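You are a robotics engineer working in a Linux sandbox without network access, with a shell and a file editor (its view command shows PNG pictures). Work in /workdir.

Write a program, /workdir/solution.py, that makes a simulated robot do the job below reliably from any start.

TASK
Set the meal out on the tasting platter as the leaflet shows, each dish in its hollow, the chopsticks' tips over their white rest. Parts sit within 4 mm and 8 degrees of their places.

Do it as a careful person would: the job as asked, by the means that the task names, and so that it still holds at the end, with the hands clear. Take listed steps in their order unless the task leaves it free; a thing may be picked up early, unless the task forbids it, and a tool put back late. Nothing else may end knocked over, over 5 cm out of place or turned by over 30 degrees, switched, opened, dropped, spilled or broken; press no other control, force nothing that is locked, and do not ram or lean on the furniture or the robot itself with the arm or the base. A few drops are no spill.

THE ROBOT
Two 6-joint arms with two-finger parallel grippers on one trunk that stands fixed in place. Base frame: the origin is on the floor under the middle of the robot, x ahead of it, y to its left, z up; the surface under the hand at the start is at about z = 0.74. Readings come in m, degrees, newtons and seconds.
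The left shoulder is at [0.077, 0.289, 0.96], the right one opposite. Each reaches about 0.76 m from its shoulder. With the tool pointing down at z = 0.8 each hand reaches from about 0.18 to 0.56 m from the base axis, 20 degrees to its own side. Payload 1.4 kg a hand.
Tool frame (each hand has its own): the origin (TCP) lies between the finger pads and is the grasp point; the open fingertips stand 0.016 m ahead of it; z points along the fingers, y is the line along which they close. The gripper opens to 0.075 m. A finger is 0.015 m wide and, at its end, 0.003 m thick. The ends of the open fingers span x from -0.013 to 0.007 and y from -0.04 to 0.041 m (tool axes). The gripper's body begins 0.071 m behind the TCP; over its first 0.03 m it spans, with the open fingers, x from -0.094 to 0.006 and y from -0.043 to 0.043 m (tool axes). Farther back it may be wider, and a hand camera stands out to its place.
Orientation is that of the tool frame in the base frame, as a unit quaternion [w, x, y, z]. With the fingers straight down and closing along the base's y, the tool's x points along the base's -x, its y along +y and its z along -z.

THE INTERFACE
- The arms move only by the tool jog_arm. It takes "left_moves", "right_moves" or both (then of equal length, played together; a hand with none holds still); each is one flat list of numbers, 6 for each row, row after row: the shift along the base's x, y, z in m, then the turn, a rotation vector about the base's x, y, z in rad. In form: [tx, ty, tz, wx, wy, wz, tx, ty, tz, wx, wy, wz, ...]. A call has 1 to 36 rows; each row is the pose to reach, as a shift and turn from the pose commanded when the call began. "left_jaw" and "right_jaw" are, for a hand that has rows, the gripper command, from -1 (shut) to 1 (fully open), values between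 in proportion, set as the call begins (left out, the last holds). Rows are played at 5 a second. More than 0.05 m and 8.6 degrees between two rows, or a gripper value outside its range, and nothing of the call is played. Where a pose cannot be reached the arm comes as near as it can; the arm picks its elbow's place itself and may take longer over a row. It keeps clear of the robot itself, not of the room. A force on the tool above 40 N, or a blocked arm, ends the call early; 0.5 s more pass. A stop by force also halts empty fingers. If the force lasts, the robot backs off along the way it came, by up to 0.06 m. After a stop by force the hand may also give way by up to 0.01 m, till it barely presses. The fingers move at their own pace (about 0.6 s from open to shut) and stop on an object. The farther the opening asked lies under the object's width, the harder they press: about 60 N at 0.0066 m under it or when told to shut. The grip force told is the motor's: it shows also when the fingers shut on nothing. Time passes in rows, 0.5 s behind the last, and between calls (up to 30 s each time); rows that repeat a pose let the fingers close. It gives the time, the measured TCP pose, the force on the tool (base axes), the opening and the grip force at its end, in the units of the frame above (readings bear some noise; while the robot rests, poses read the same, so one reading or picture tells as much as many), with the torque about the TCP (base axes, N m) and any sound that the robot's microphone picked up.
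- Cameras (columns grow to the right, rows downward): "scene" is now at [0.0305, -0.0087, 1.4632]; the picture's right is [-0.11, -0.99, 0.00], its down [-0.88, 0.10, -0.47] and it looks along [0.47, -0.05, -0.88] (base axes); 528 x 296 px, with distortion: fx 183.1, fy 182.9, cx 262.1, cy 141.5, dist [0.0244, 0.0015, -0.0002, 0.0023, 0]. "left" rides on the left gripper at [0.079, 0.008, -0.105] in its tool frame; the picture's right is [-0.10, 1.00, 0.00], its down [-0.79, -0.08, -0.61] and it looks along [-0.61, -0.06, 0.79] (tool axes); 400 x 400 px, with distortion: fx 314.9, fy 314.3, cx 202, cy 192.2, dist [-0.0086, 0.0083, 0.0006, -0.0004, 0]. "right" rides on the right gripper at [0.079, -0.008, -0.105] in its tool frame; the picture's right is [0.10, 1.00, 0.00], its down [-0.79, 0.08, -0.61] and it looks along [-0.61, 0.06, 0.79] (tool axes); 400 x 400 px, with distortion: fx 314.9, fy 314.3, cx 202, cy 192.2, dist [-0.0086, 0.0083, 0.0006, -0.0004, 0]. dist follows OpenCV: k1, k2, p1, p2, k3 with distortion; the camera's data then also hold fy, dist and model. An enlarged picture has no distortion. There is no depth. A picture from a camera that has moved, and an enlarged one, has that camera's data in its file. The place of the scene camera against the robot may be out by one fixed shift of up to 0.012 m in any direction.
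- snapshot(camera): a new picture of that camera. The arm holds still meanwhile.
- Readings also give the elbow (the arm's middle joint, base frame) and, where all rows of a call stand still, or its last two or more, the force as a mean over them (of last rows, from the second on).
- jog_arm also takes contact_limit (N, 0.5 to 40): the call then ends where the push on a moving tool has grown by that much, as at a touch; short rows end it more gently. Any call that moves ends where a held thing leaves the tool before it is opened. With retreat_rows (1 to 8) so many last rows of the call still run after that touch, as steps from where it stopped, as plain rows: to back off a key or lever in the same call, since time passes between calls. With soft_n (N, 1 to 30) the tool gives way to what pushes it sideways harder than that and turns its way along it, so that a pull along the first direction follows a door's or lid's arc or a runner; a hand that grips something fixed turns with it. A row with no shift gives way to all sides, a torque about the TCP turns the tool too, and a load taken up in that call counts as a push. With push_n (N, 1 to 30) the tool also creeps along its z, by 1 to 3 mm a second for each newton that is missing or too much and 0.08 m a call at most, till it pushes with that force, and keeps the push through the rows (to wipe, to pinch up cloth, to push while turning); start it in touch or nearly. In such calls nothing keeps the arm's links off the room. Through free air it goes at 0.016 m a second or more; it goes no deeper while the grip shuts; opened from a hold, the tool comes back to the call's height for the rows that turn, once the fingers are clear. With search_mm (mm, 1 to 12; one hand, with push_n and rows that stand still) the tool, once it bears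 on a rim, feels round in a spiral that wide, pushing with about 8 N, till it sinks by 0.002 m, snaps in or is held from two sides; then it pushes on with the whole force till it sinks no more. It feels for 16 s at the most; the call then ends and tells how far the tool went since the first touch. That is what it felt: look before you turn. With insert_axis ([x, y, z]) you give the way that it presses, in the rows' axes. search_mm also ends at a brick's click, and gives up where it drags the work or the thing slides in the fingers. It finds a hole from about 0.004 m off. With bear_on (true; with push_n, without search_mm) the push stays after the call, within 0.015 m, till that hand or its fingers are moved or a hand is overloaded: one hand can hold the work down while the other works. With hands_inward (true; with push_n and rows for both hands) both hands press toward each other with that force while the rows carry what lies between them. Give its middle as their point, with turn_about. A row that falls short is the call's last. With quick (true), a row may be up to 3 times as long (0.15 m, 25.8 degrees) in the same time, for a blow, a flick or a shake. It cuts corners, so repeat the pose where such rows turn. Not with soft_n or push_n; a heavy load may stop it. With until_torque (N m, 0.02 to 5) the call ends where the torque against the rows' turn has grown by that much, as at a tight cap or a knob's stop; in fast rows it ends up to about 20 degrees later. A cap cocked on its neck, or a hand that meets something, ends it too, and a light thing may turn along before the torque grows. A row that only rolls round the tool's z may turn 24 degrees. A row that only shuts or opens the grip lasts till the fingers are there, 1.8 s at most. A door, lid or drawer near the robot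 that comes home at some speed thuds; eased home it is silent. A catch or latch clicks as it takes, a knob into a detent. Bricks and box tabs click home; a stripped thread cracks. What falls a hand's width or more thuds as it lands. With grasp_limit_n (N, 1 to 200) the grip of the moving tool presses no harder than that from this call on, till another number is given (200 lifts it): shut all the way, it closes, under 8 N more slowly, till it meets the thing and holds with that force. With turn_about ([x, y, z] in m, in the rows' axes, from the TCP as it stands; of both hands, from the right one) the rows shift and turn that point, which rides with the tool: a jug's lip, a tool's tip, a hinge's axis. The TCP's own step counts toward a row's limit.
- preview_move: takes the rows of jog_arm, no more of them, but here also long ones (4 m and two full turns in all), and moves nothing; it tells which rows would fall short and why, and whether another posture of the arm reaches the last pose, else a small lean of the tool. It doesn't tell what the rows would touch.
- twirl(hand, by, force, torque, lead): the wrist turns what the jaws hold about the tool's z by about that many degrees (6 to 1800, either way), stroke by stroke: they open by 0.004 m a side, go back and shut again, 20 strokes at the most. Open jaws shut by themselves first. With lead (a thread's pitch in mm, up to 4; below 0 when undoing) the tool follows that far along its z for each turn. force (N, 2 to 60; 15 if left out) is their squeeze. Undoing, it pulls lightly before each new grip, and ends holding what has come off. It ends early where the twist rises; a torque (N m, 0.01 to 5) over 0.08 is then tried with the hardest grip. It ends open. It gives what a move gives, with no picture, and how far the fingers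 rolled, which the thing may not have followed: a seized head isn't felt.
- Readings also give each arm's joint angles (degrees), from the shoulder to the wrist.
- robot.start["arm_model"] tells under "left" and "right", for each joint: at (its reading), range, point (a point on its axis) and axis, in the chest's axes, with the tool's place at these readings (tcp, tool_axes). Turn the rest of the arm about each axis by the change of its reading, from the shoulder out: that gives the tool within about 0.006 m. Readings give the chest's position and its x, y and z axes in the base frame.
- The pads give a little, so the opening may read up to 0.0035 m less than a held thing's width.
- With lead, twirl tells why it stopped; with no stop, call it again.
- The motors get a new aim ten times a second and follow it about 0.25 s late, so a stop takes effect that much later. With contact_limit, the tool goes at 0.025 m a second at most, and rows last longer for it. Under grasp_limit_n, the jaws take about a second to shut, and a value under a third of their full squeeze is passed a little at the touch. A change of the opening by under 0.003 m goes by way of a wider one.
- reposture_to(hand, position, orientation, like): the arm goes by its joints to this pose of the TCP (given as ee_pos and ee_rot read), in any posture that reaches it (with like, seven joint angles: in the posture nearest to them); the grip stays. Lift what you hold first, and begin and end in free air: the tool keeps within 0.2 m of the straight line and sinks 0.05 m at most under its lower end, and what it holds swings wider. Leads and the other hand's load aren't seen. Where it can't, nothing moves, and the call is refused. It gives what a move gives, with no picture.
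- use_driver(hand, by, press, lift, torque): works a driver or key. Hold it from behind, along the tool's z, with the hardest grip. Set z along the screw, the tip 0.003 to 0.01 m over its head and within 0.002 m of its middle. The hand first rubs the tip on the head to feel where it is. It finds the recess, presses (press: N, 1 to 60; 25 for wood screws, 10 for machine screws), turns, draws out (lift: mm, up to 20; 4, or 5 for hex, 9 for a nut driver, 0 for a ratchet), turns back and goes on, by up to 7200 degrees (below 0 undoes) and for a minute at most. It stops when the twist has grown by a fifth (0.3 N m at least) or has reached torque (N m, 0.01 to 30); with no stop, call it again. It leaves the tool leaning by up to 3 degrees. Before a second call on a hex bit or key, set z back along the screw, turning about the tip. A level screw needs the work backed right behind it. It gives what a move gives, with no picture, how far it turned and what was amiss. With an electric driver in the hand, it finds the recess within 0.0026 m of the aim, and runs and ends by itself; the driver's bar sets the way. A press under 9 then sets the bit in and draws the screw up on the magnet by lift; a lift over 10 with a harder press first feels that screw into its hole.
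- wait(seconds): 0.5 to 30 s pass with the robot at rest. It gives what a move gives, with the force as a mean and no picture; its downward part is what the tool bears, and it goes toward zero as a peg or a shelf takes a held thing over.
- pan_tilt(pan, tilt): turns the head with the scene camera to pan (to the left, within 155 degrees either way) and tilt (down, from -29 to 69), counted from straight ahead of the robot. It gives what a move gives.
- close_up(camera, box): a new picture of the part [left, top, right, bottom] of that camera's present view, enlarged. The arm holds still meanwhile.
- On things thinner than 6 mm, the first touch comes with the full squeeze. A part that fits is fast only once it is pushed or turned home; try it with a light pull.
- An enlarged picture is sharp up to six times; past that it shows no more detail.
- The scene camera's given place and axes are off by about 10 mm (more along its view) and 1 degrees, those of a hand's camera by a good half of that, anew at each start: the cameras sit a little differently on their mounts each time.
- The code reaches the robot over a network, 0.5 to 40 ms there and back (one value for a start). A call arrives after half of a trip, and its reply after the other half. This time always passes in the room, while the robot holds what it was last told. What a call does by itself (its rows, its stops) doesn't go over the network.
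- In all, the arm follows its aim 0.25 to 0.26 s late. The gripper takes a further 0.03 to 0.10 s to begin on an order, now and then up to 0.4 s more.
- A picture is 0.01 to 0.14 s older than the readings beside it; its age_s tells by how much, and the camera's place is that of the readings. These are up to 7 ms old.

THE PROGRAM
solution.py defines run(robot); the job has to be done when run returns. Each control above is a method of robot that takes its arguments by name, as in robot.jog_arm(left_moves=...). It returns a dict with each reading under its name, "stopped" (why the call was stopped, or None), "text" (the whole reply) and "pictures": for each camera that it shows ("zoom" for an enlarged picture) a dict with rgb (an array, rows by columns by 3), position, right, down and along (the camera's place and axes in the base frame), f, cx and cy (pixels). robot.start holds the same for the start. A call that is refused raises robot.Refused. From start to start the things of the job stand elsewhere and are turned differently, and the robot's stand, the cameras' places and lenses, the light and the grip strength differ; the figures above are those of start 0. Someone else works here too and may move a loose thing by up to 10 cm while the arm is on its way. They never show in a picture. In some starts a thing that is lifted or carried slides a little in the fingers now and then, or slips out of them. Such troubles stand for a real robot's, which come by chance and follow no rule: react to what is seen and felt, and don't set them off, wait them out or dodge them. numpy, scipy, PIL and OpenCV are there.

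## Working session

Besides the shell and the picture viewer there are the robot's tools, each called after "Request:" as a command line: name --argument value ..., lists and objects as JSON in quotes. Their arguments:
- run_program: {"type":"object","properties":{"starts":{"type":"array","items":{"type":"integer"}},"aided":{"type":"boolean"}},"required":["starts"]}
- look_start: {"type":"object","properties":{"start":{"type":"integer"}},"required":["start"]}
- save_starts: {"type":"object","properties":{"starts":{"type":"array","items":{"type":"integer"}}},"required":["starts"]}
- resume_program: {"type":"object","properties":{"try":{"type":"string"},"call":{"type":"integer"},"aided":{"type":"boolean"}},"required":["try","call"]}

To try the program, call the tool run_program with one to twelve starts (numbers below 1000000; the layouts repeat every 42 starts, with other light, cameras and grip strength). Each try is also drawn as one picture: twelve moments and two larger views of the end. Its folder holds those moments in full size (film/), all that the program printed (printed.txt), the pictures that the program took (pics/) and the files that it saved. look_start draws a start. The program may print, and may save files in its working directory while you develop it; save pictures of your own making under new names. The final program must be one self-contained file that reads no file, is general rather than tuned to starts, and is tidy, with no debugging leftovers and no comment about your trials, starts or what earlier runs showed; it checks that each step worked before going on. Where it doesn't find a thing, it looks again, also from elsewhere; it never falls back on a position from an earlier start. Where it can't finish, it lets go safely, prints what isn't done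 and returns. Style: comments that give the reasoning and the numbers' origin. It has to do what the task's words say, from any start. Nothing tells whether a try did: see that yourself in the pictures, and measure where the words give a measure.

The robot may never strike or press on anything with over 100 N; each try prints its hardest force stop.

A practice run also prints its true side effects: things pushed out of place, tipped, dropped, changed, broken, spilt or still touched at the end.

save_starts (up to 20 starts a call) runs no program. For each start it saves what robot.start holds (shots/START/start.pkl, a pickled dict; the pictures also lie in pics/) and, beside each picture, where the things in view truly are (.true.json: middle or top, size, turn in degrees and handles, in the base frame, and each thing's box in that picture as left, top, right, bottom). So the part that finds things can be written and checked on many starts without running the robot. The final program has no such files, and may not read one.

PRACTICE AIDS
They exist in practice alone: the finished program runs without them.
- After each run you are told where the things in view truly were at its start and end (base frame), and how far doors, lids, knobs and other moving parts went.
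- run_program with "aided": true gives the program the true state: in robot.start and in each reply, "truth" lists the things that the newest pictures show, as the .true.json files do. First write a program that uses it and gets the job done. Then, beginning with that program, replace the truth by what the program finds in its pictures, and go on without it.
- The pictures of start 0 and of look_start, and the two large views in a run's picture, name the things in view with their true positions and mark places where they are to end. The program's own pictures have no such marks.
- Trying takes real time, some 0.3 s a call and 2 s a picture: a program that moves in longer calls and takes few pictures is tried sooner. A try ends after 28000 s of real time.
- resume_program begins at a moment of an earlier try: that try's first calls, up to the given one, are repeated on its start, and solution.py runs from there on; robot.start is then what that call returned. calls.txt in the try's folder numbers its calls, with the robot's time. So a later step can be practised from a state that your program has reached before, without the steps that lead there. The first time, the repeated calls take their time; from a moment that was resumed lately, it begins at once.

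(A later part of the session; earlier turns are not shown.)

View /workdir/runs/041_start100/film.png

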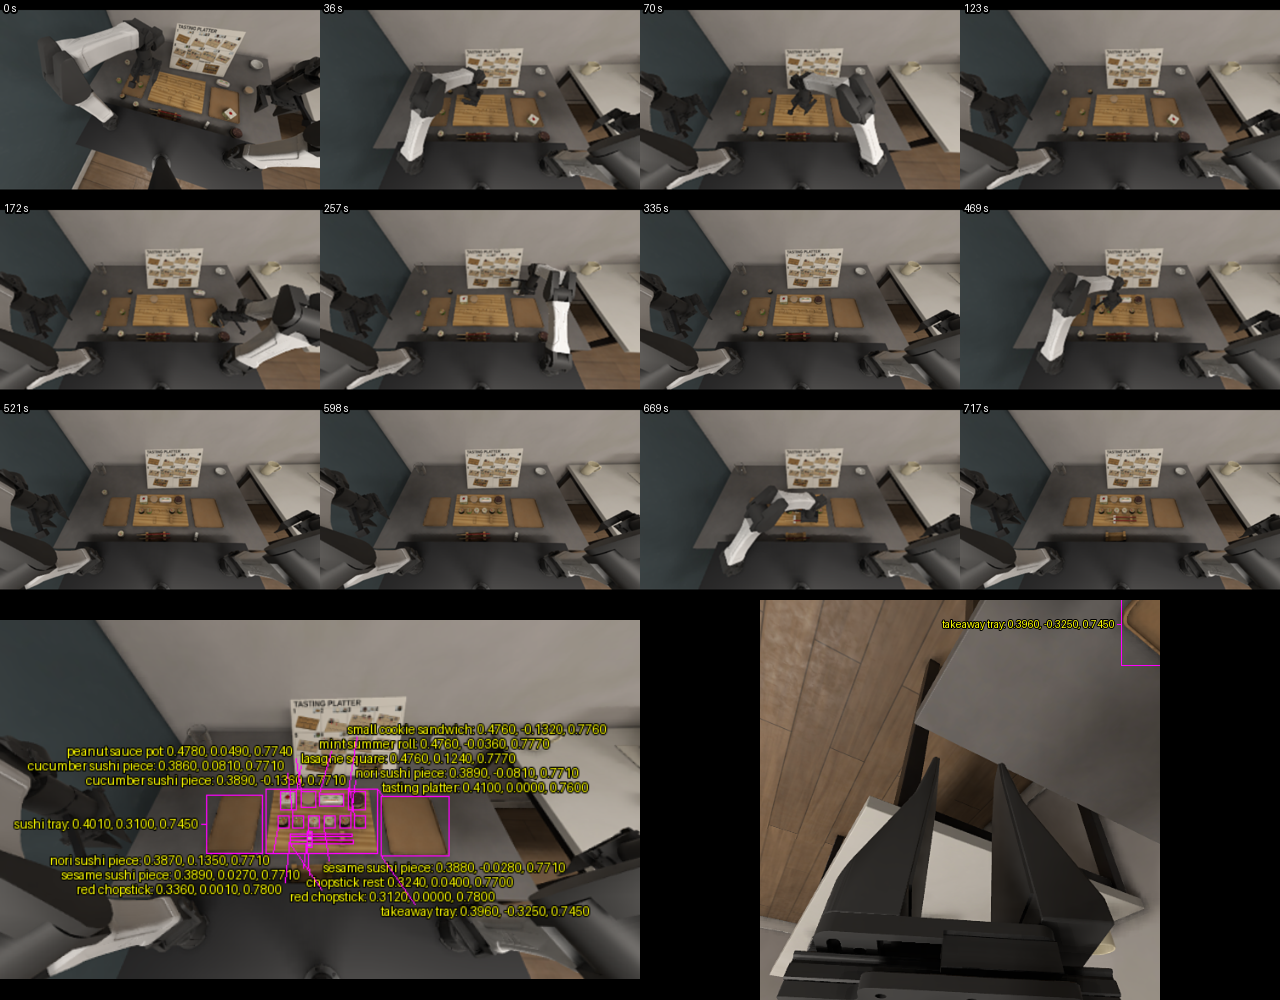

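Request:
run_program --starts '[127,128,129,133,134,136,137,138,139,141,143,144]' --aided false

```text
start 127: the program ran to its end; ended at 658 s after 439 calls; force stops 0; side effects: none; picture: runs/042_start127/film.png
truly, at the start (base frame, m): tasting platter middle [0.471, 0.057, 0.76], turned -85.0 degrees; nori sushi piece middle [0.516, 0.338, 0.756], turned -40.0 degrees; cucumber sushi piece middle [0.464, 0.412, 0.756], turned 31.0 degrees; sesame sushi piece middle [0.614, 0.364, 0.752], turned 50.0 degrees; sesame sushi piece middle [0.275, 0.283, 0.752], turned -40.0 degrees; nori sushi piece middle [0.316, 0.478, 0.752], turned 35.0 degrees; cucumber sushi piece middle [0.25, 0.377, 0.752], turned -102.0 degrees; lasagne square middle [0.449, -0.216, 0.762], turned 104.0 degrees; peanut sauce pot middle [0.359, -0.331, 0.76], turned -66.0 degrees; mint summer roll middle [0.636, -0.23, 0.758], turned -160.0 degrees; chopstick rest middle [0.24, -0.062, 0.751], turned -170.0 degrees; red chopstick middle [0.277, 0.062, 0.761], turned -90.0 degrees; red chopstick middle [0.301, 0.062, 0.761], turned -90.0 degrees; chopstick holder middle [0.289, 0.047, 0.751], turned -90.0 degrees; sushi tray middle [0.45, 0.36, 0.745], turned -90.0 degrees; takeaway tray middle [0.447, -0.265, 0.745], turned -91.0 degrees
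truly, at the end (base frame, m): tasting platter middle [0.471, 0.057, 0.76], turned -85.0 degrees; nori sushi piece middle [0.437, 0.19, 0.771], turned -50.0 degrees; cucumber sushi piece middle [0.443, 0.135, 0.771], turned -84.0 degrees; sesame sushi piece middle [0.452, 0.027, 0.771], turned 9.0 degrees; sesame sushi piece middle [0.448, 0.082, 0.771], turned -155.0 degrees; nori sushi piece middle [0.455, -0.025, 0.771], turned -66.0 degrees; cucumber sushi piece middle [0.46, -0.079, 0.771], turned 128.0 degrees; lasagne square middle [0.529, 0.187, 0.777], turned -176.0 degrees; peanut sauce pot middle [0.533, 0.111, 0.774], turned -64.0 degrees; mint summer roll middle [0.539, 0.027, 0.777], turned -85.0 degrees; small cookie sandwich middle [0.547, -0.07, 0.776], turned 32.0 degrees; chopstick rest middle [0.382, 0.09, 0.77], turned 95.0 degrees; red chopstick middle [0.373, 0.05, 0.78], turned -85.0 degrees; red chopstick middle [0.397, 0.051, 0.78], turned -86.0 degrees; sushi tray middle [0.45, 0.36, 0.745], turned -90.0 degrees
Looking again: the sesame sushi is not where it was
The meal is set out.

start 128: the program ran to its end; ended at 1070 s after 640 calls; force stops 0; side effects: none; picture: runs/042_start128/film.png
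truly, at the start (base frame, m): tasting platter middle [0.555, -0.003, 0.76], turned -90.0 degrees; nori sushi piece middle [0.578, 0.252, 0.752], turned 102.0 degrees; cucumber sushi piece middle [0.351, 0.428, 0.752], turned -158.0 degrees; sesame sushi piece middle [0.482, 0.239, 0.756], turned -83.0 degrees; sesame sushi piece middle [0.417, 0.243, 0.756], turned -93.0 degrees; nori sushi piece middle [0.703, 0.325, 0.752], turned -53.0 degrees; cucumber sushi piece middle [0.375, 0.344, 0.756], turned 96.0 degrees; lasagne square middle [0.478, -0.357, 0.762], turned -89.0 degrees; peanut sauce pot middle [0.568, -0.467, 0.756], turned 26.0 degrees; mint summer roll middle [0.507, -0.248, 0.762], turned 159.0 degrees; small cookie sandwich middle [0.387, -0.373, 0.757], turned 25.0 degrees; chopstick rest middle [0.346, -0.179, 0.751], turned 115.0 degrees; red chopstick middle [0.316, 0.055, 0.761], turned -85.0 degrees; red chopstick middle [0.339, 0.057, 0.761], turned -85.0 degrees; chopstick holder middle [0.329, 0.041, 0.751], turned -85.0 degrees; sushi tray middle [0.417, 0.288, 0.745], turned -95.0 degrees
truly, at the end (base frame, m): tasting platter middle [0.555, -0.003, 0.76], turned -90.0 degrees; nori sushi piece middle [0.534, 0.132, 0.771], turned 87.0 degrees; cucumber sushi piece middle [0.533, 0.079, 0.771], turned 35.0 degrees; sesame sushi piece middle [0.533, -0.029, 0.771], turned -83.0 degrees; sesame sushi piece middle [0.532, 0.025, 0.771], turned -79.0 degrees; nori sushi piece middle [0.534, -0.085, 0.771], turned -99.0 degrees; cucumber sushi piece middle [0.534, -0.14, 0.771], turned -26.0 degrees; lasagne square middle [0.618, 0.122, 0.777], turned 89.0 degrees; peanut sauce pot middle [0.619, 0.045, 0.774], turned 73.0 degrees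; mint summer roll middle [0.624, -0.04, 0.777], turned 88.0 degrees; small cookie sandwich middle [0.623, -0.135, 0.776], turned 52.0 degrees; chopstick rest middle [0.469, 0.037, 0.77], turned 90.0 degrees; red chopstick middle [0.458, -0.003, 0.78], turned -90.0 degrees; red chopstick middle [0.482, -0.004, 0.78], turned -90.0 degrees; sushi tray middle [0.417, 0.288, 0.745], turned -95.0 degrees
Looking again: the sauce pot is not where it was
The meal is set out.

start 129: the program ran to its end; ended at 714 s after 463 calls; force stops 0; side effects: none; picture: runs/042_start129/film.png
truly, at the start (base frame, m): tasting platter middle [0.489, -0.007, 0.76], turned -93.0 degrees; nori sushi piece middle [0.447, 0.479, 0.752], turned -106.0 degrees; cucumber sushi piece middle [0.292, 0.432, 0.752], turned 8.0 degrees; sesame sushi piece middle [0.538, 0.439, 0.752], turned -179.0 degrees; sesame sushi piece middle [0.366, 0.31, 0.756], turned -27.0 degrees; nori sushi piece middle [0.613, 0.292, 0.752], turned 6.0 degrees; lasagne square middle [0.359, -0.449, 0.758], turned 99.0 degrees; peanut sauce pot middle [0.471, -0.488, 0.756], turned 150.0 degrees; mint summer roll middle [0.603, -0.267, 0.759], turned 131.0 degrees; small cookie sandwich middle [0.474, -0.343, 0.761], turned 177.0 degrees; chopstick rest middle [0.32, -0.103, 0.751], turned -27.0 degrees; red chopstick middle [0.292, 0.077, 0.761], turned -94.0 degrees; red chopstick middle [0.316, 0.076, 0.761], turned -94.0 degrees; sushi tray middle [0.435, 0.297, 0.745], turned -88.0 degrees; takeaway tray middle [0.448, -0.323, 0.745], turned -91.0 degrees; chopstick holder middle [0.303, 0.062, 0.751], turned -94.0 degrees
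truly, at the end (base frame, m): tasting platter middle [0.489, -0.007, 0.76], turned -93.0 degrees; nori sushi piece middle [0.474, 0.128, 0.771], turned -154.0 degrees; cucumber sushi piece middle [0.471, 0.075, 0.771], turned -71.0 degrees; sesame sushi piece middle [0.468, 0.023, 0.771], turned 118.0 degrees; sesame sushi piece middle [0.466, -0.033, 0.771], turned 45.0 degrees; nori sushi piece middle [0.464, -0.087, 0.771], turned -39.0 degrees; cucumber sushi piece middle [0.461, -0.141, 0.771], turned -131.0 degrees; lasagne square middle [0.56, 0.115, 0.777], turned -94.0 degrees; peanut sauce pot middle [0.558, 0.038, 0.774], turned -152.0 degrees; mint summer roll middle [0.551, -0.046, 0.777], turned -94.0 degrees; small cookie sandwich middle [0.547, -0.143, 0.776], turned -51.0 degrees; chopstick rest middle [0.406, 0.038, 0.77], turned 87.0 degrees; red chopstick middle [0.391, -0.002, 0.78], turned -93.0 degrees; red chopstick middle [0.415, -0.002, 0.78], turned -94.0 degrees; sushi tray middle [0.435, 0.297, 0.745], turned -88.0 degrees; takeaway tray middle [0.447, -0.323, 0.745], turned -91.0 degrees
The meal is set out.

start 133: the program ran to its end; ended at 738 s after 500 calls; force stops 0; side effects: none; picture: runs/042_start133/film.png
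truly, at the start (base frame, m): tasting platter middle [0.512, -0.106, 0.76], turned -90.0 degrees; nori sushi piece middle [0.459, 0.174, 0.756], turned 130.0 degrees; cucumber sushi piece middle [0.427, 0.343, 0.752], turned 68.0 degrees; sesame sushi piece middle [0.498, 0.372, 0.752], turned 37.0 degrees; sesame sushi piece middle [0.328, 0.152, 0.752], turned -111.0 degrees; nori sushi piece middle [0.339, 0.303, 0.752], turned 131.0 degrees; cucumber sushi piece middle [0.744, 0.231, 0.752], turned -87.0 degrees; lasagne square middle [0.354, -0.474, 0.762], turned -97.0 degrees; mint summer roll middle [0.487, -0.406, 0.762], turned -10.0 degrees; small cookie sandwich middle [0.387, -0.399, 0.761], turned -8.0 degrees; chopstick rest middle [0.331, -0.244, 0.751], turned -113.0 degrees; red chopstick middle [0.299, -0.071, 0.761], turned -85.0 degrees; red chopstick middle [0.322, -0.069, 0.761], turned -85.0 degrees; chopstick holder middle [0.312, -0.085, 0.751], turned -85.0 degrees; sushi tray middle [0.5, 0.21, 0.745], turned -90.0 degrees; takeaway tray middle [0.433, -0.442, 0.745], turned -100.0 degrees
truly, at the end (base frame, m): tasting platter middle [0.512, -0.106, 0.76], turned -90.0 degrees; nori sushi piece middle [0.491, -0.186, 0.771], turned 100.0 degrees; cucumber sushi piece middle [0.489, -0.025, 0.771], turned 8.0 degrees; sesame sushi piece middle [0.492, -0.133, 0.771], turned -38.0 degrees; sesame sushi piece middle [0.491, -0.079, 0.771], turned -125.0 degrees; nori sushi piece middle [0.49, 0.027, 0.771], turned 100.0 degrees; cucumber sushi piece middle [0.49, -0.241, 0.771], turned -146.0 degrees; lasagne square middle [0.578, 0.019, 0.777], turned -91.0 degrees; peanut sauce pot middle [0.577, -0.058, 0.774], turned -35.0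 degrees; mint summer roll middle [0.579, -0.142, 0.777], turned -89.0 degrees; small cookie sandwich middle [0.58, -0.24, 0.776], turned -98.0 degrees; chopstick rest middle [0.426, -0.067, 0.77], turned -90.0 degrees; red chopstick middle [0.413, -0.109, 0.78], turned -90.0 degrees; red chopstick middle [0.438, -0.109, 0.78], turned -90.0 degrees; takeaway tray middle [0.433, -0.442, 0.745], turned -100.0 degrees
The meal is set out.

start 134: the program ran to its end; ended at 640 s after 422 calls; force stops 0; side effects: none; picture: runs/042_start134/film.png
truly, at the start (base frame, m): tasting platter middle [0.425, -0.011, 0.76], turned -85.0 degrees; nori sushi piece middle [0.436, 0.44, 0.752], turned -92.0 degrees; cucumber sushi piece middle [0.359, 0.435, 0.752], turned -107.0 degrees; sesame sushi piece middle [0.435, 0.259, 0.756], turned -173.0 degrees; sesame sushi piece middle [0.226, 0.297, 0.752], turned -175.0 degrees; nori sushi piece middle [0.565, 0.284, 0.752], turned 27.0 degrees; cucumber sushi piece middle [0.244, 0.408, 0.752], turned 109.0 degrees; lasagne square middle [0.376, -0.346, 0.762], turned 167.0 degrees; peanut sauce pot middle [0.322, -0.466, 0.756], turned -108.0 degrees; mint summer roll middle [0.476, -0.285, 0.762], turned -9.0 degrees; small cookie sandwich middle [0.503, -0.368, 0.761], turned 79.0 degrees; chopstick rest middle [0.226, -0.372, 0.751], turned -150.0 degrees; red chopstick middle [0.199, 0.12, 0.761], turned -79.0 degrees; red chopstick middle [0.222, 0.124, 0.761], turned -79.0 degrees; sushi tray middle [0.399, 0.308, 0.745], turned -90.0 degrees; takeaway tray middle [0.435, -0.323, 0.745], turned -90.0 degrees
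truly, at the end (base frame, m): tasting platter middle [0.425, -0.011, 0.76], turned -85.0 degrees; nori sushi piece middle [0.389, 0.122, 0.771], turned -149.0 degrees; cucumber sushi piece middle [0.394, 0.068, 0.771], turned -161.0 degrees; sesame sushi piece middle [0.401, 0.014, 0.771], turned -153.0 degrees; sesame sushi piece middle [0.406, -0.04, 0.771], turned 116.0 degrees; nori sushi piece middle [0.41, -0.094, 0.771], turned -12.0 degrees; cucumber sushi piece middle [0.417, -0.147, 0.771], turned -35.0 degrees; lasagne square middle [0.478, 0.119, 0.777], turned -175.0 degrees; peanut sauce pot middle [0.486, 0.044, 0.774], turned -27.0 degrees; mint summer roll middle [0.492, -0.04, 0.777], turned 96.0 degrees; small cookie sandwich middle [0.501, -0.137, 0.776], turned 71.0 degrees; chopstick rest middle [0.336, 0.022, 0.77], turned -85.0 degrees; red chopstick middle [0.352, -0.019, 0.78], turned -84.0 degrees; red chopstick middle [0.327, -0.02, 0.78], turned -85.0 degrees; sushi tray middle [0.399, 0.308, 0.745], turned -90.0 degrees; chopstick holder middle [0.212, 0.107, 0.751], turned -78.0 degrees
The meal is set out.

start 136: the program ran to its end; ended at 774 s after 515 calls; force stops 0; side effects: none; picture: runs/042_start136/film.png
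truly, at the start (base frame, m): tasting platter middle [0.447, -0.06, 0.76], turned -88.0 degrees; nori sushi piece middle [0.491, 0.263, 0.756], turned -96.0 degrees; sesame sushi piece middle [0.226, 0.265, 0.752], turned 173.0 degrees; sesame sushi piece middle [0.394, 0.298, 0.756], turned -107.0 degrees; nori sushi piece middle [0.523, 0.378, 0.752], turned 146.0 degrees; cucumber sushi piece middle [0.418, 0.402, 0.752], turned -117.0 degrees; lasagne square middle [0.429, -0.407, 0.762], turned -2.0 degrees; peanut sauce pot middle [0.429, -0.315, 0.76], turned 159.0 degrees; mint summer roll middle [0.505, -0.549, 0.758], turned -125.0 degrees; small cookie sandwich middle [0.577, -0.369, 0.757], turned -125.0 degrees; chopstick rest middle [0.272, -0.052, 0.751], turned 122.0 degrees; red chopstick middle [0.223, 0.097, 0.761], turned -98.0 degrees; red chopstick middle [0.247, 0.094, 0.761], turned -98.0 degrees; chopstick holder middle [0.233, 0.081, 0.751], turned -98.0 degrees; takeaway tray middle [0.4, -0.375, 0.745], turned -90.0 degrees; sushi tray middle [0.4, 0.26, 0.745], turned -90.0 degrees
truly, at the end (base frame, m): tasting platter middle [0.447, -0.06, 0.76], turned -88.0 degrees; nori sushi piece middle [0.421, 0.075, 0.771], turned -126.0 degrees; cucumber sushi piece middle [0.43, -0.196, 0.771], turned -108.0 degrees; sesame sushi piece middle [0.425, -0.088, 0.771], turned -96.0 degrees; sesame sushi piece middle [0.425, -0.033, 0.771], turned -121.0 degrees; nori sushi piece middle [0.426, -0.14, 0.771], turned 58.0 degrees; cucumber sushi piece middle [0.424, 0.02, 0.771], turned -174.0 degrees; lasagne square middle [0.51, 0.067, 0.777], turned 1.0 degrees; peanut sauce pot middle [0.512, -0.01, 0.774], turned -110.0 degrees;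 mint summer roll middle [0.514, -0.095, 0.777], turned -88.0 degrees; small cookie sandwich middle [0.518, -0.19, 0.776], turned 177.0 degrees; chopstick rest middle [0.36, -0.023, 0.77], turned 92.0 degrees; red chopstick middle [0.373, -0.061, 0.78], turned -88.0 degrees; red chopstick middle [0.349, -0.061, 0.78], turned -89.0 degrees; sushi tray middle [0.4, 0.26, 0.745], turned -90.0 degrees; takeaway tray middle [0.4, -0.375, 0.745], turned -90.0 degrees
The meal is set out.

start 137: the program ran to its end; ended at 763 s after 498 calls; force stops 0; side effects: none; picture: runs/042_start137/film.png
truly, at the start (base frame, m): tasting platter middle [0.476, 0.066, 0.76], turned -90.0 degrees; nori sushi piece middle [0.677, 0.316, 0.752], turned -156.0 degrees; sesame sushi piece middle [0.541, 0.503, 0.752], turned 83.0 degrees; sesame sushi piece middle [0.309, 0.243, 0.752], turned -122.0 degrees; cucumber sushi piece middle [0.528, 0.382, 0.756], turned -28.0 degrees; lasagne square middle [0.439, -0.414, 0.758], turned -175.0 degrees; mint summer roll middle [0.477, -0.212, 0.762], turned 33.0 degrees; small cookie sandwich middle [0.366, -0.283, 0.761], turned -153.0 degrees; chopstick rest middle [0.255, -0.21, 0.751], turned -35.0 degrees; red chopstick middle [0.276, 0.026, 0.761], turned -90.0 degrees; red chopstick middle [0.3, 0.026, 0.761], turned -90.0 degrees; chopstick holder middle [0.288, 0.011, 0.751], turned -90.0 degrees; sushi tray middle [0.45, 0.36, 0.745], turned -90.0 degrees; takeaway tray middle [0.446, -0.271, 0.745], turned -90.0 degrees
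truly, at the end (base frame, m): tasting platter middle [0.476, 0.066, 0.76], turned -90.0 degrees; nori sushi piece middle [0.455, 0.201, 0.771], turned -171.0 degrees; cucumber sushi piece middle [0.454, 0.146, 0.771], turned 163.0 degrees; sesame sushi piece middle [0.454, 0.038, 0.771], turned 23.0 degrees; sesame sushi piece middle [0.454, 0.093, 0.771], turned -168.0 degrees; nori sushi piece middle [0.455, -0.016, 0.771], turned -154.0 degrees; cucumber sushi piece middle [0.454, -0.069, 0.771], turned -146.0 degrees; lasagne square middle [0.542, 0.191, 0.777], turned 89.0 degrees; peanut sauce pot middle [0.541, 0.114, 0.774], turned -97.0 degrees; mint summer roll middle [0.542, 0.031, 0.777], turned 90.0 degrees; small cookie sandwich middle [0.542, -0.067, 0.776], turned -123.0 degrees; chopstick rest middle [0.389, 0.106, 0.77], turned 90.0 degrees; red chopstick middle [0.378, 0.067, 0.78], turned -90.0 degrees; red chopstick middle [0.402, 0.067, 0.78], turned -90.0 degrees; sushi tray middle [0.45, 0.36, 0.745], turned -90.0 degrees
Looking again: the lasagne is not where it was
The meal is set out.

start 138: the program ran to its end; ended at 776 s after 505 calls; force stops 0; side effects: none; picture: runs/042_start138/film.png
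truly, at the start (base frame, m): tasting platter middle [0.489, 0.117, 0.76], turned -90.0 degrees; nori sushi piece middle [0.426, 0.449, 0.756], turned 135.0 degrees; cucumber sushi piece middle [0.633, 0.505, 0.752], turned 69.0 degrees; sesame sushi piece middle [0.484, 0.354, 0.756], turned -150.0 degrees; nori sushi piece middle [0.456, 0.558, 0.752], turned -88.0 degrees; cucumber sushi piece middle [0.297, 0.377, 0.752], turned 25.0 degrees; lasagne square middle [0.442, -0.235, 0.762], turned -91.0 degrees; peanut sauce pot middle [0.465, -0.141, 0.76], turned -146.0 degrees; mint summer roll middle [0.577, -0.157, 0.762], turned -91.0 degrees; small cookie sandwich middle [0.279, -0.18, 0.757], turned -69.0 degrees; chopstick rest middle [0.239, 0.017, 0.751], turned 7.0 degrees; red chopstick middle [0.31, 0.075, 0.761], turned -91.0 degrees; red chopstick middle [0.334, 0.074, 0.761], turned -91.0 degrees; chopstick holder middle [0.322, 0.059, 0.751], turned -91.0 degrees; sushi tray middle [0.45, 0.41, 0.745], turned -90.0 degrees; takeaway tray middle [0.5, -0.192, 0.745], turned -94.0 degrees
truly, at the end (base frame, m): tasting platter middle [0.489, 0.117, 0.76], turned -90.0 degrees; nori sushi piece middle [0.467, 0.036, 0.771], turned 120.0 degrees; cucumber sushi piece middle [0.469, -0.019, 0.771], turned 10.0 degrees; sesame sushi piece middle [0.467, 0.144, 0.771], turned 123.0 degrees; sesame sushi piece middle [0.467, 0.09, 0.771], turned 140.0 degrees; nori sushi piece middle [0.467, 0.252, 0.771], turned -119.0 degrees; cucumber sushi piece middle [0.467, 0.198, 0.771], turned -34.0 degrees; lasagne square middle [0.553, 0.242, 0.777], turned -1.0 degrees; peanut sauce pot middle [0.555, 0.165, 0.774], turned -115.0 degrees; mint summer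 roll middle [0.556, 0.08, 0.777], turned -89.0 degrees; small cookie sandwich middle [0.557, -0.017, 0.776], turned -24.0 degrees; chopstick rest middle [0.403, 0.157, 0.77], turned -90.0 degrees; red chopstick middle [0.391, 0.118, 0.78], turned -91.0 degrees; red chopstick middle [0.416, 0.118, 0.78], turned -90.0 degrees; sushi tray middle [0.45, 0.41, 0.745], turned -90.0 degrees
The meal is set out.

start 139: the program ran to its end; ended at 826 s after 504 calls; force stops 0; side effects: none; picture: runs/042_start139/film.png
truly, at the start (base frame, m): tasting platter middle [0.549, 0.021, 0.76], turned -88.0 degrees; nori sushi piece middle [0.605, 0.444, 0.752], turned -161.0 degrees; cucumber sushi piece middle [0.307, 0.409, 0.752], turned -63.0 degrees; sesame sushi piece middle [0.328, 0.228, 0.752], turned 88.0 degrees; sesame sushi piece middle [0.463, 0.442, 0.752], turned 79.0 degrees; nori sushi piece middle [0.415, 0.31, 0.756], turned -169.0 degrees; cucumber sushi piece middle [0.653, 0.303, 0.752], turned -15.0 degrees; lasagne square middle [0.435, -0.387, 0.762], turned -72.0 degrees; peanut sauce pot middle [0.708, -0.228, 0.756], turned 90.0 degrees; mint summer roll middle [0.511, -0.461, 0.76], turned -79.0 degrees; small cookie sandwich middle [0.462, -0.285, 0.761], turned 149.0 degrees; chopstick rest middle [0.388, -0.136, 0.751], turned -10.0 degrees; red chopstick middle [0.306, 0.086, 0.761], turned -95.0 degrees; red chopstick middle [0.33, 0.084, 0.761], turned -95.0 degrees; chopstick holder middle [0.316, 0.07, 0.751], turned -95.0 degrees; takeaway tray middle [0.476, -0.328, 0.745], turned -75.0 degrees
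truly, at the end (base frame, m): tasting platter middle [0.549, 0.021, 0.76], turned -88.0 degrees; nori sushi piece middle [0.531, -0.062, 0.771], turned 143.0 degrees; cucumber sushi piece middle [0.525, 0.102, 0.771], turned -136.0 degrees; sesame sushi piece middle [0.529, -0.006, 0.771], turned 91.0 degrees; sesame sushi piece middle [0.526, 0.048, 0.771], turned 21.0 degrees; nori sushi piece middle [0.521, 0.155, 0.771], turned -137.0 degrees; cucumber sushi piece middle [0.533, -0.116, 0.771], turned -72.0 degrees; lasagne square middle [0.61, 0.148, 0.777], turned 91.0 degrees; peanut sauce pot middle [0.613, 0.072, 0.774], turned 121.0 degrees; mint summer roll middle [0.618, -0.014, 0.777], turned 92.0 degrees; small cookie sandwich middle [0.622, -0.11, 0.776], turned -179.0 degrees; chopstick rest middle [0.462, 0.058, 0.77], turned -88.0 degrees; red chopstick middle [0.452, 0.016, 0.78], turned -88.0 degrees; red chopstick middle [0.475, 0.018, 0.78], turned -88.0 degrees; sushi tray middle [0.5, 0.31, 0.745], turned -90.0 degrees
Looking again: the nori sushi is not where it was
The meal is set out.

start 141: the program ran to its end; ended at 711 s after 463 calls; force stops 0; side effects: none; picture: runs/042_start141/film.png
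truly, at the start (base frame, m): tasting platter middle [0.46, -0.065, 0.76], turned 94.0 degrees; nori sushi piece middle [0.533, 0.252, 0.756], turned 151.0 degrees; cucumber sushi piece middle [0.644, 0.193, 0.752], turned 98.0 degrees; sesame sushi piece middle [0.609, 0.293, 0.752], turned 172.0 degrees; sesame sushi piece middle [0.286, 0.32, 0.752], turned -173.0 degrees; nori sushi piece middle [0.45, 0.296, 0.756], turned 98.0 degrees; cucumber sushi piece middle [0.474, 0.408, 0.752], turned 96.0 degrees; lasagne square middle [0.386, -0.361, 0.762], turned 133.0 degrees; peanut sauce pot middle [0.314, -0.478, 0.756], turned 60.0 degrees; mint summer roll middle [0.536, -0.391, 0.762], turned -100.0 degrees; small cookie sandwich middle [0.501, -0.546, 0.757], turned 82.0 degrees; chopstick rest middle [0.262, -0.303, 0.751], turned 120.0 degrees; red chopstick middle [0.256, -0.053, 0.761], turned -88.0 degrees; red chopstick middle [0.28, -0.052, 0.761], turned -88.0 degrees; takeaway tray middle [0.45, -0.375, 0.745], turned -90.0 degrees; sushi tray middle [0.45, 0.26, 0.745], turned -90.0 degrees
truly, at the end (base frame, m): tasting platter middle [0.46, -0.065, 0.76], turned 94.0 degrees; nori sushi piece middle [0.49, -0.199, 0.771], turned 32.0 degrees; cucumber sushi piece middle [0.489, -0.146, 0.771], turned 72.0 degrees; sesame sushi piece middle [0.482, -0.037, 0.771], turned 131.0 degrees; sesame sushi piece middle [0.485, -0.091, 0.771], turned 56.0 degrees; nori sushi piece middle [0.476, 0.018, 0.771], turned -19.0 degrees; cucumber sushi piece middle [0.473, 0.07, 0.771], turned 25.0 degrees; lasagne square middle [0.401, -0.195, 0.777], turned -177.0 degrees; peanut sauce pot middle [0.397, -0.116, 0.774], turned 63.0 degrees; mint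 summer roll middle [0.391, -0.031, 0.777], turned -86.0 degrees; small cookie sandwich middle [0.385, 0.063, 0.776], turned 161.0 degrees; chopstick rest middle [0.548, -0.099, 0.77], turned 94.0 degrees; red chopstick middle [0.533, -0.061, 0.78], turned 93.0 degrees; red chopstick middle [0.558, -0.06, 0.78], turned 94.0 degrees; sushi tray middle [0.45, 0.26, 0.745], turned -90.0 degrees; takeaway tray middle [0.45, -0.375, 0.745], turned -90.0 degrees
The meal is set out.

start 143: the program ran to its end; ended at 823 s after 499 calls; force stops 0; side effects: none; picture: runs/042_start143/film.png
truly, at the start (base frame, m): tasting platter middle [0.5, -0.052, 0.76], turned -89.0 degrees; nori sushi piece middle [0.613, 0.344, 0.752], turned 58.0 degrees; cucumber sushi piece middle [0.289, 0.115, 0.752], turned 175.0 degrees; sesame sushi piece middle [0.288, 0.267, 0.752], turned -93.0 degrees; sesame sushi piece middle [0.589, 0.181, 0.752], turned 133.0 degrees; nori sushi piece middle [0.359, 0.384, 0.752], turned -122.0 degrees; cucumber sushi piece middle [0.46, 0.212, 0.756], turned -170.0 degrees; lasagne square middle [0.495, -0.421, 0.762], turned -6.0 degrees; peanut sauce pot middle [0.29, -0.53, 0.756], turned -49.0 degrees; small cookie sandwich middle [0.289, -0.341, 0.757], turned -101.0 degrees; chopstick rest middle [0.262, -0.187, 0.751], turned -4.0 degrees; red chopstick middle [0.284, -0.029, 0.761], turned -81.0 degrees; red chopstick middle [0.307, -0.025, 0.761], turned -81.0 degrees; chopstick holder middle [0.298, -0.042, 0.751], turned -81.0 degrees; takeaway tray middle [0.45, -0.375, 0.745], turned -90.0 degrees; sushi tray middle [0.45, 0.26, 0.745], turned -90.0 degrees
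truly, at the end (base frame, m): tasting platter middle [0.5, -0.052, 0.76], turned -89.0 degrees; nori sushi piece middle [0.48, -0.133, 0.771], turned -2.0 degrees; cucumber sushi piece middle [0.481, -0.187, 0.771], turned 56.0 degrees; sesame sushi piece middle [0.481, -0.08, 0.771], turned 149.0 degrees; sesame sushi piece middle [0.479, -0.026, 0.771], turned 104.0 degrees; nori sushi piece middle [0.475, 0.083, 0.771], turned -151.0 degrees; cucumber sushi piece middle [0.476, 0.029, 0.771], turned -138.0 degrees; lasagne square middle [0.563, 0.075, 0.777], turned -180.0 degrees; peanut sauce pot middle [0.566, -0.002, 0.774], turned 41.0 degrees; mint summer roll middle [0.566, -0.087, 0.777], turned 93.0 degrees; small cookie sandwich middle [0.569, -0.183, 0.776], turned -39.0 degrees; chopstick rest middle [0.414, -0.014, 0.77], turned -89.0 degrees; red chopstick middle [0.403, -0.054, 0.78], turned -89.0 degrees; red chopstick middle [0.427, -0.054, 0.78], turned -89.0 degrees; sushi tray middle [0.45, 0.26, 0.745], turned -90.0 degrees; takeaway tray middle [0.45, -0.375, 0.745], turned -90.0 degrees
Looking again: the fingers did not close on the summer roll
Looking again: the nori sushi is not where it was
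The meal is set out.

start 144: the program ran to its end; ended at 659 s after 444 calls; force stops 0; side effects: none; picture: runs/042_start144/film.png
truly, at the start (base frame, m): tasting platter middle [0.446, 0.059, 0.76], turned -91.0 degrees; nori sushi piece middle [0.451, 0.307, 0.756], turned -30.0 degrees; cucumber sushi piece middle [0.222, 0.373, 0.752], turned -14.0 degrees; sesame sushi piece middle [0.336, 0.358, 0.756], turned -54.0 degrees; nori sushi piece middle [0.29, 0.491, 0.752], turned -84.0 degrees; cucumber sushi piece middle [0.613, 0.387, 0.752], turned -101.0 degrees; lasagne square middle [0.436, -0.45, 0.758], turned 121.0 degrees; peanut sauce pot middle [0.326, -0.448, 0.756], turned -178.0 degrees; mint summer roll middle [0.388, -0.27, 0.762], turned -127.0 degrees; small cookie sandwich middle [0.624, -0.222, 0.757], turned -161.0 degrees; chopstick rest middle [0.249, -0.115, 0.751], turned -39.0 degrees; red chopstick middle [0.213, 0.114, 0.761], turned -104.0 degrees; red chopstick middle [0.236, 0.108, 0.761], turned -104.0 degrees; chopstick holder middle [0.221, 0.096, 0.751], turned -104.0 degrees; sushi tray middle [0.4, 0.36, 0.745], turned -90.0 degrees; takeaway tray middle [0.388, -0.262, 0.745], turned -95.0 degrees
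truly, at the end (base frame, m): tasting platter middle [0.446, 0.059, 0.76], turned -91.0 degrees; nori sushi piece middle [0.422, -0.021, 0.771], turned -77.0 degrees; cucumber sushi piece middle [0.426, 0.14, 0.771], turned -104.0 degrees; sesame sushi piece middle [0.423, 0.087, 0.771], turned -115.0 degrees; sesame sushi piece middle [0.424, 0.032, 0.771], turned -80.0 degrees; nori sushi piece middle [0.427, 0.194, 0.771], turned -146.0 degrees; cucumber sushi piece middle [0.423, -0.076, 0.771], turned -118.0 degrees; lasagne square middle [0.513, 0.183, 0.777], turned -92.0 degrees; peanut sauce pot middle [0.514, 0.105, 0.774], turned -90.0 degrees; mint summer roll middle [0.51, 0.021, 0.777], turned -91.0 degrees; small cookie sandwich middle [0.51, -0.075, 0.776], turned -132.0 degrees; chopstick rest middle [0.362, 0.1, 0.77], turned -91.0 degrees; red chopstick middle [0.373, 0.062, 0.78], turned -91.0 degrees; red chopstick middle [0.348, 0.06, 0.78], turned -91.0 degrees; sushi tray middle [0.4, 0.36, 0.745], turned -90.0 degrees; takeaway tray middle [0.388, -0.262, 0.745], turned -95.0 degrees
The meal is set out.
```

```bash
cd /workdir && md5sum solution.py my/final_v3.py && cat us.py && python3 us.py <<'EOF'
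127,471 57 -85,n 437 190,c 443 135,s 452 27,s 448 82,n 455 -25,c 460 -79,L 529 187 -176,P 533 111,R 539 27 -85,K 547 -70,W 382 90 95,S 373 50 -85,S 397 51 -86
128,555 -3 -90,n 534 132,c 533 79,s 533 -29,s 532 25,n 534 -85,c 534 -140,L 618 122 89,P 619 45,R 624 -40 88,K 623 -135,W 469 37 90,S 458 -3 -90,S 482 -4 -90
129,489 -7 -93,n 474 128,c 471 75,s 468 23,s 466 -33,n 464 -87,c 461 -141,L 560 115 -94,P 558 38,R 551 -46 -94,K 547 -143,W 406 38 87,S 391 -2 -93,S 415 -2 -94
133,512 -106 -90,n 491 -186,c 489 -25,s 492 -133,s 491 -79,n 490 27,c 490 -241,L 578 19 -91,P 577 -58,R 579 -142 -89,K 580 -240,W 426 -67 -90,S 413 -109 -90,S 438 -109 -90
134,425 -11 -85,n 389 122,c 394 68,s 401 14,s 406 -40,n 410 -94,c 417 -147,L 478 119 -175,P 486 44,R 492 -40 96,K 501 -137,W 336 22 -85,S 352 -19 -84,S 327 -20 -85
136,447 -60 -88,n 421 75,c 430 -196,s 425 -88,s 425 -33,n 426 -140,c 424 20,L 510 67 1,P 512 -10,R 514 -95 -88,K 518 -190,W 360 -23 92,S 373 -61 -88,S 349 -61 -89
137,476 66 -90,n 455 201,c 454 146,s 454 38,s 454 93,n 455 -16,c 454 -69,L 542 191 89,P 541 114,R 542 31 90,K 542 -67,W 389 106 90,S 378 67 -90,S 402 67 -90
138,489 117 -90,n 467 36,c 469 -19,s 467 144,s 467 90,n 467 252,c 467 198,L 553 242 -1,P 555 165,R 556 80 -89,K 557 -17,W 403 157 -90,S 391 118 -91,S 416 118 -90
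139,549 21 -88,n 531 -62,c 525 102,s 529 -6,s 526 48,n 521 155,c 533 -116,L 610 148 91,P 613 72,R 618 -14 92,K 622 -110,W 462 58 -88,S 452 16 -88,S 475 18 -88
141,460 -65 94,n 490 -199,c 489 -146,s 482 -37,s 485 -91,n 476 18,c 473 70,L 401 -195 -177,P 397 -116,R 391 -31 -86,K 385 63,W 548 -99 94,S 533 -61 93,S 558 -60 94
143,500 -52 -89,n 480 -133,c 481 -187,s 481 -80,s 479 -26,n 475 83,c 476 29,L 563 75 -180,P 566 -2,R 566 -87 93,K 569 -183,W 414 -14 -89,S 403 -54 -89,S 427 -54 -89
144,446 59 -91,n 422 -21,c 426 140,s 423 87,s 424 32,n 427 194,c 423 -76,L 513 183 -92,P 514 105,R 510 21 -91,K 510 -75,W 362 100 -91,S 373 62 -91,S 348 60 -91
EOF
```

```text
b085209440ab6766954fcab947803326  solution.py
b085209440ab6766954fcab947803326  my/final_v3.py
"""score of unaided runs from pasted end positions: start | platter x y yaw | thing x y z [yaw] ... (mm)"""
from sc import *
K={'n':SUSHI['nori'],'c':SUSHI['cucumber'],'s':SUSHI['sesame'],'L':LASAGNE,'P':POT,'R':ROLL,'K':COOKIE,'W':REST,'S':STICK}
Z={'n':771,'c':771,'s':771,'L':777,'P':774,'R':777,'K':776,'W':770,'S':780}
for line in sys.stdin:
    if not line.strip(): continue
    st,pl,*th=[p.split() for p in line.split(',')]; pl=np.array(pl,float)*(1e-3,1e-3,1)
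    print(st[0],brief(score(pl,[(K[t[0]],float(t[1])/1e3,float(t[2])/1e3,Z[t[0]]/1e3,float(t[3]) if len(t)>3 else 0,0) for t in th])))
127 OK   lasag 2.1 nori  2.0 sesam 1.6 turn 1 tilt 0
128 OK   summe 3.1 cucum 2.4 nori  2.1 turn 2 tilt 0
129 OK   sesam 2.2 summe 2.1 lasag 1.6 turn 1 tilt 0
133 OK   chops 2.6 chops 2.4 cooki 2.1 turn 1 tilt 0
134 OK   cooki 2.4 summe 2.2 nori  2.0 turn 1 tilt 0
136 OK   nori  2.1 chops 1.8 cooki 1.5 turn 1 tilt 0
137 OK   nori  1.6 white 1.5 sesam 1.2 turn 1 tilt 0
138 OK   cooki 2.1 cucum 1.8 chops 1.6 turn 1 tilt 0
139 OK   summe 2.3 cooki 1.9 cucum 1.8 turn 1 tilt 0
141 OK   cucum 3.0 summe 2.3 sesam 2.1 turn 1 tilt 0
143 OK   sesam 2.2 sauce 1.5 sesam 1.5 turn 2 tilt 0
144 OK   sesam 2.0 chops 1.8 summe 1.6 turn 1 tilt 0
```

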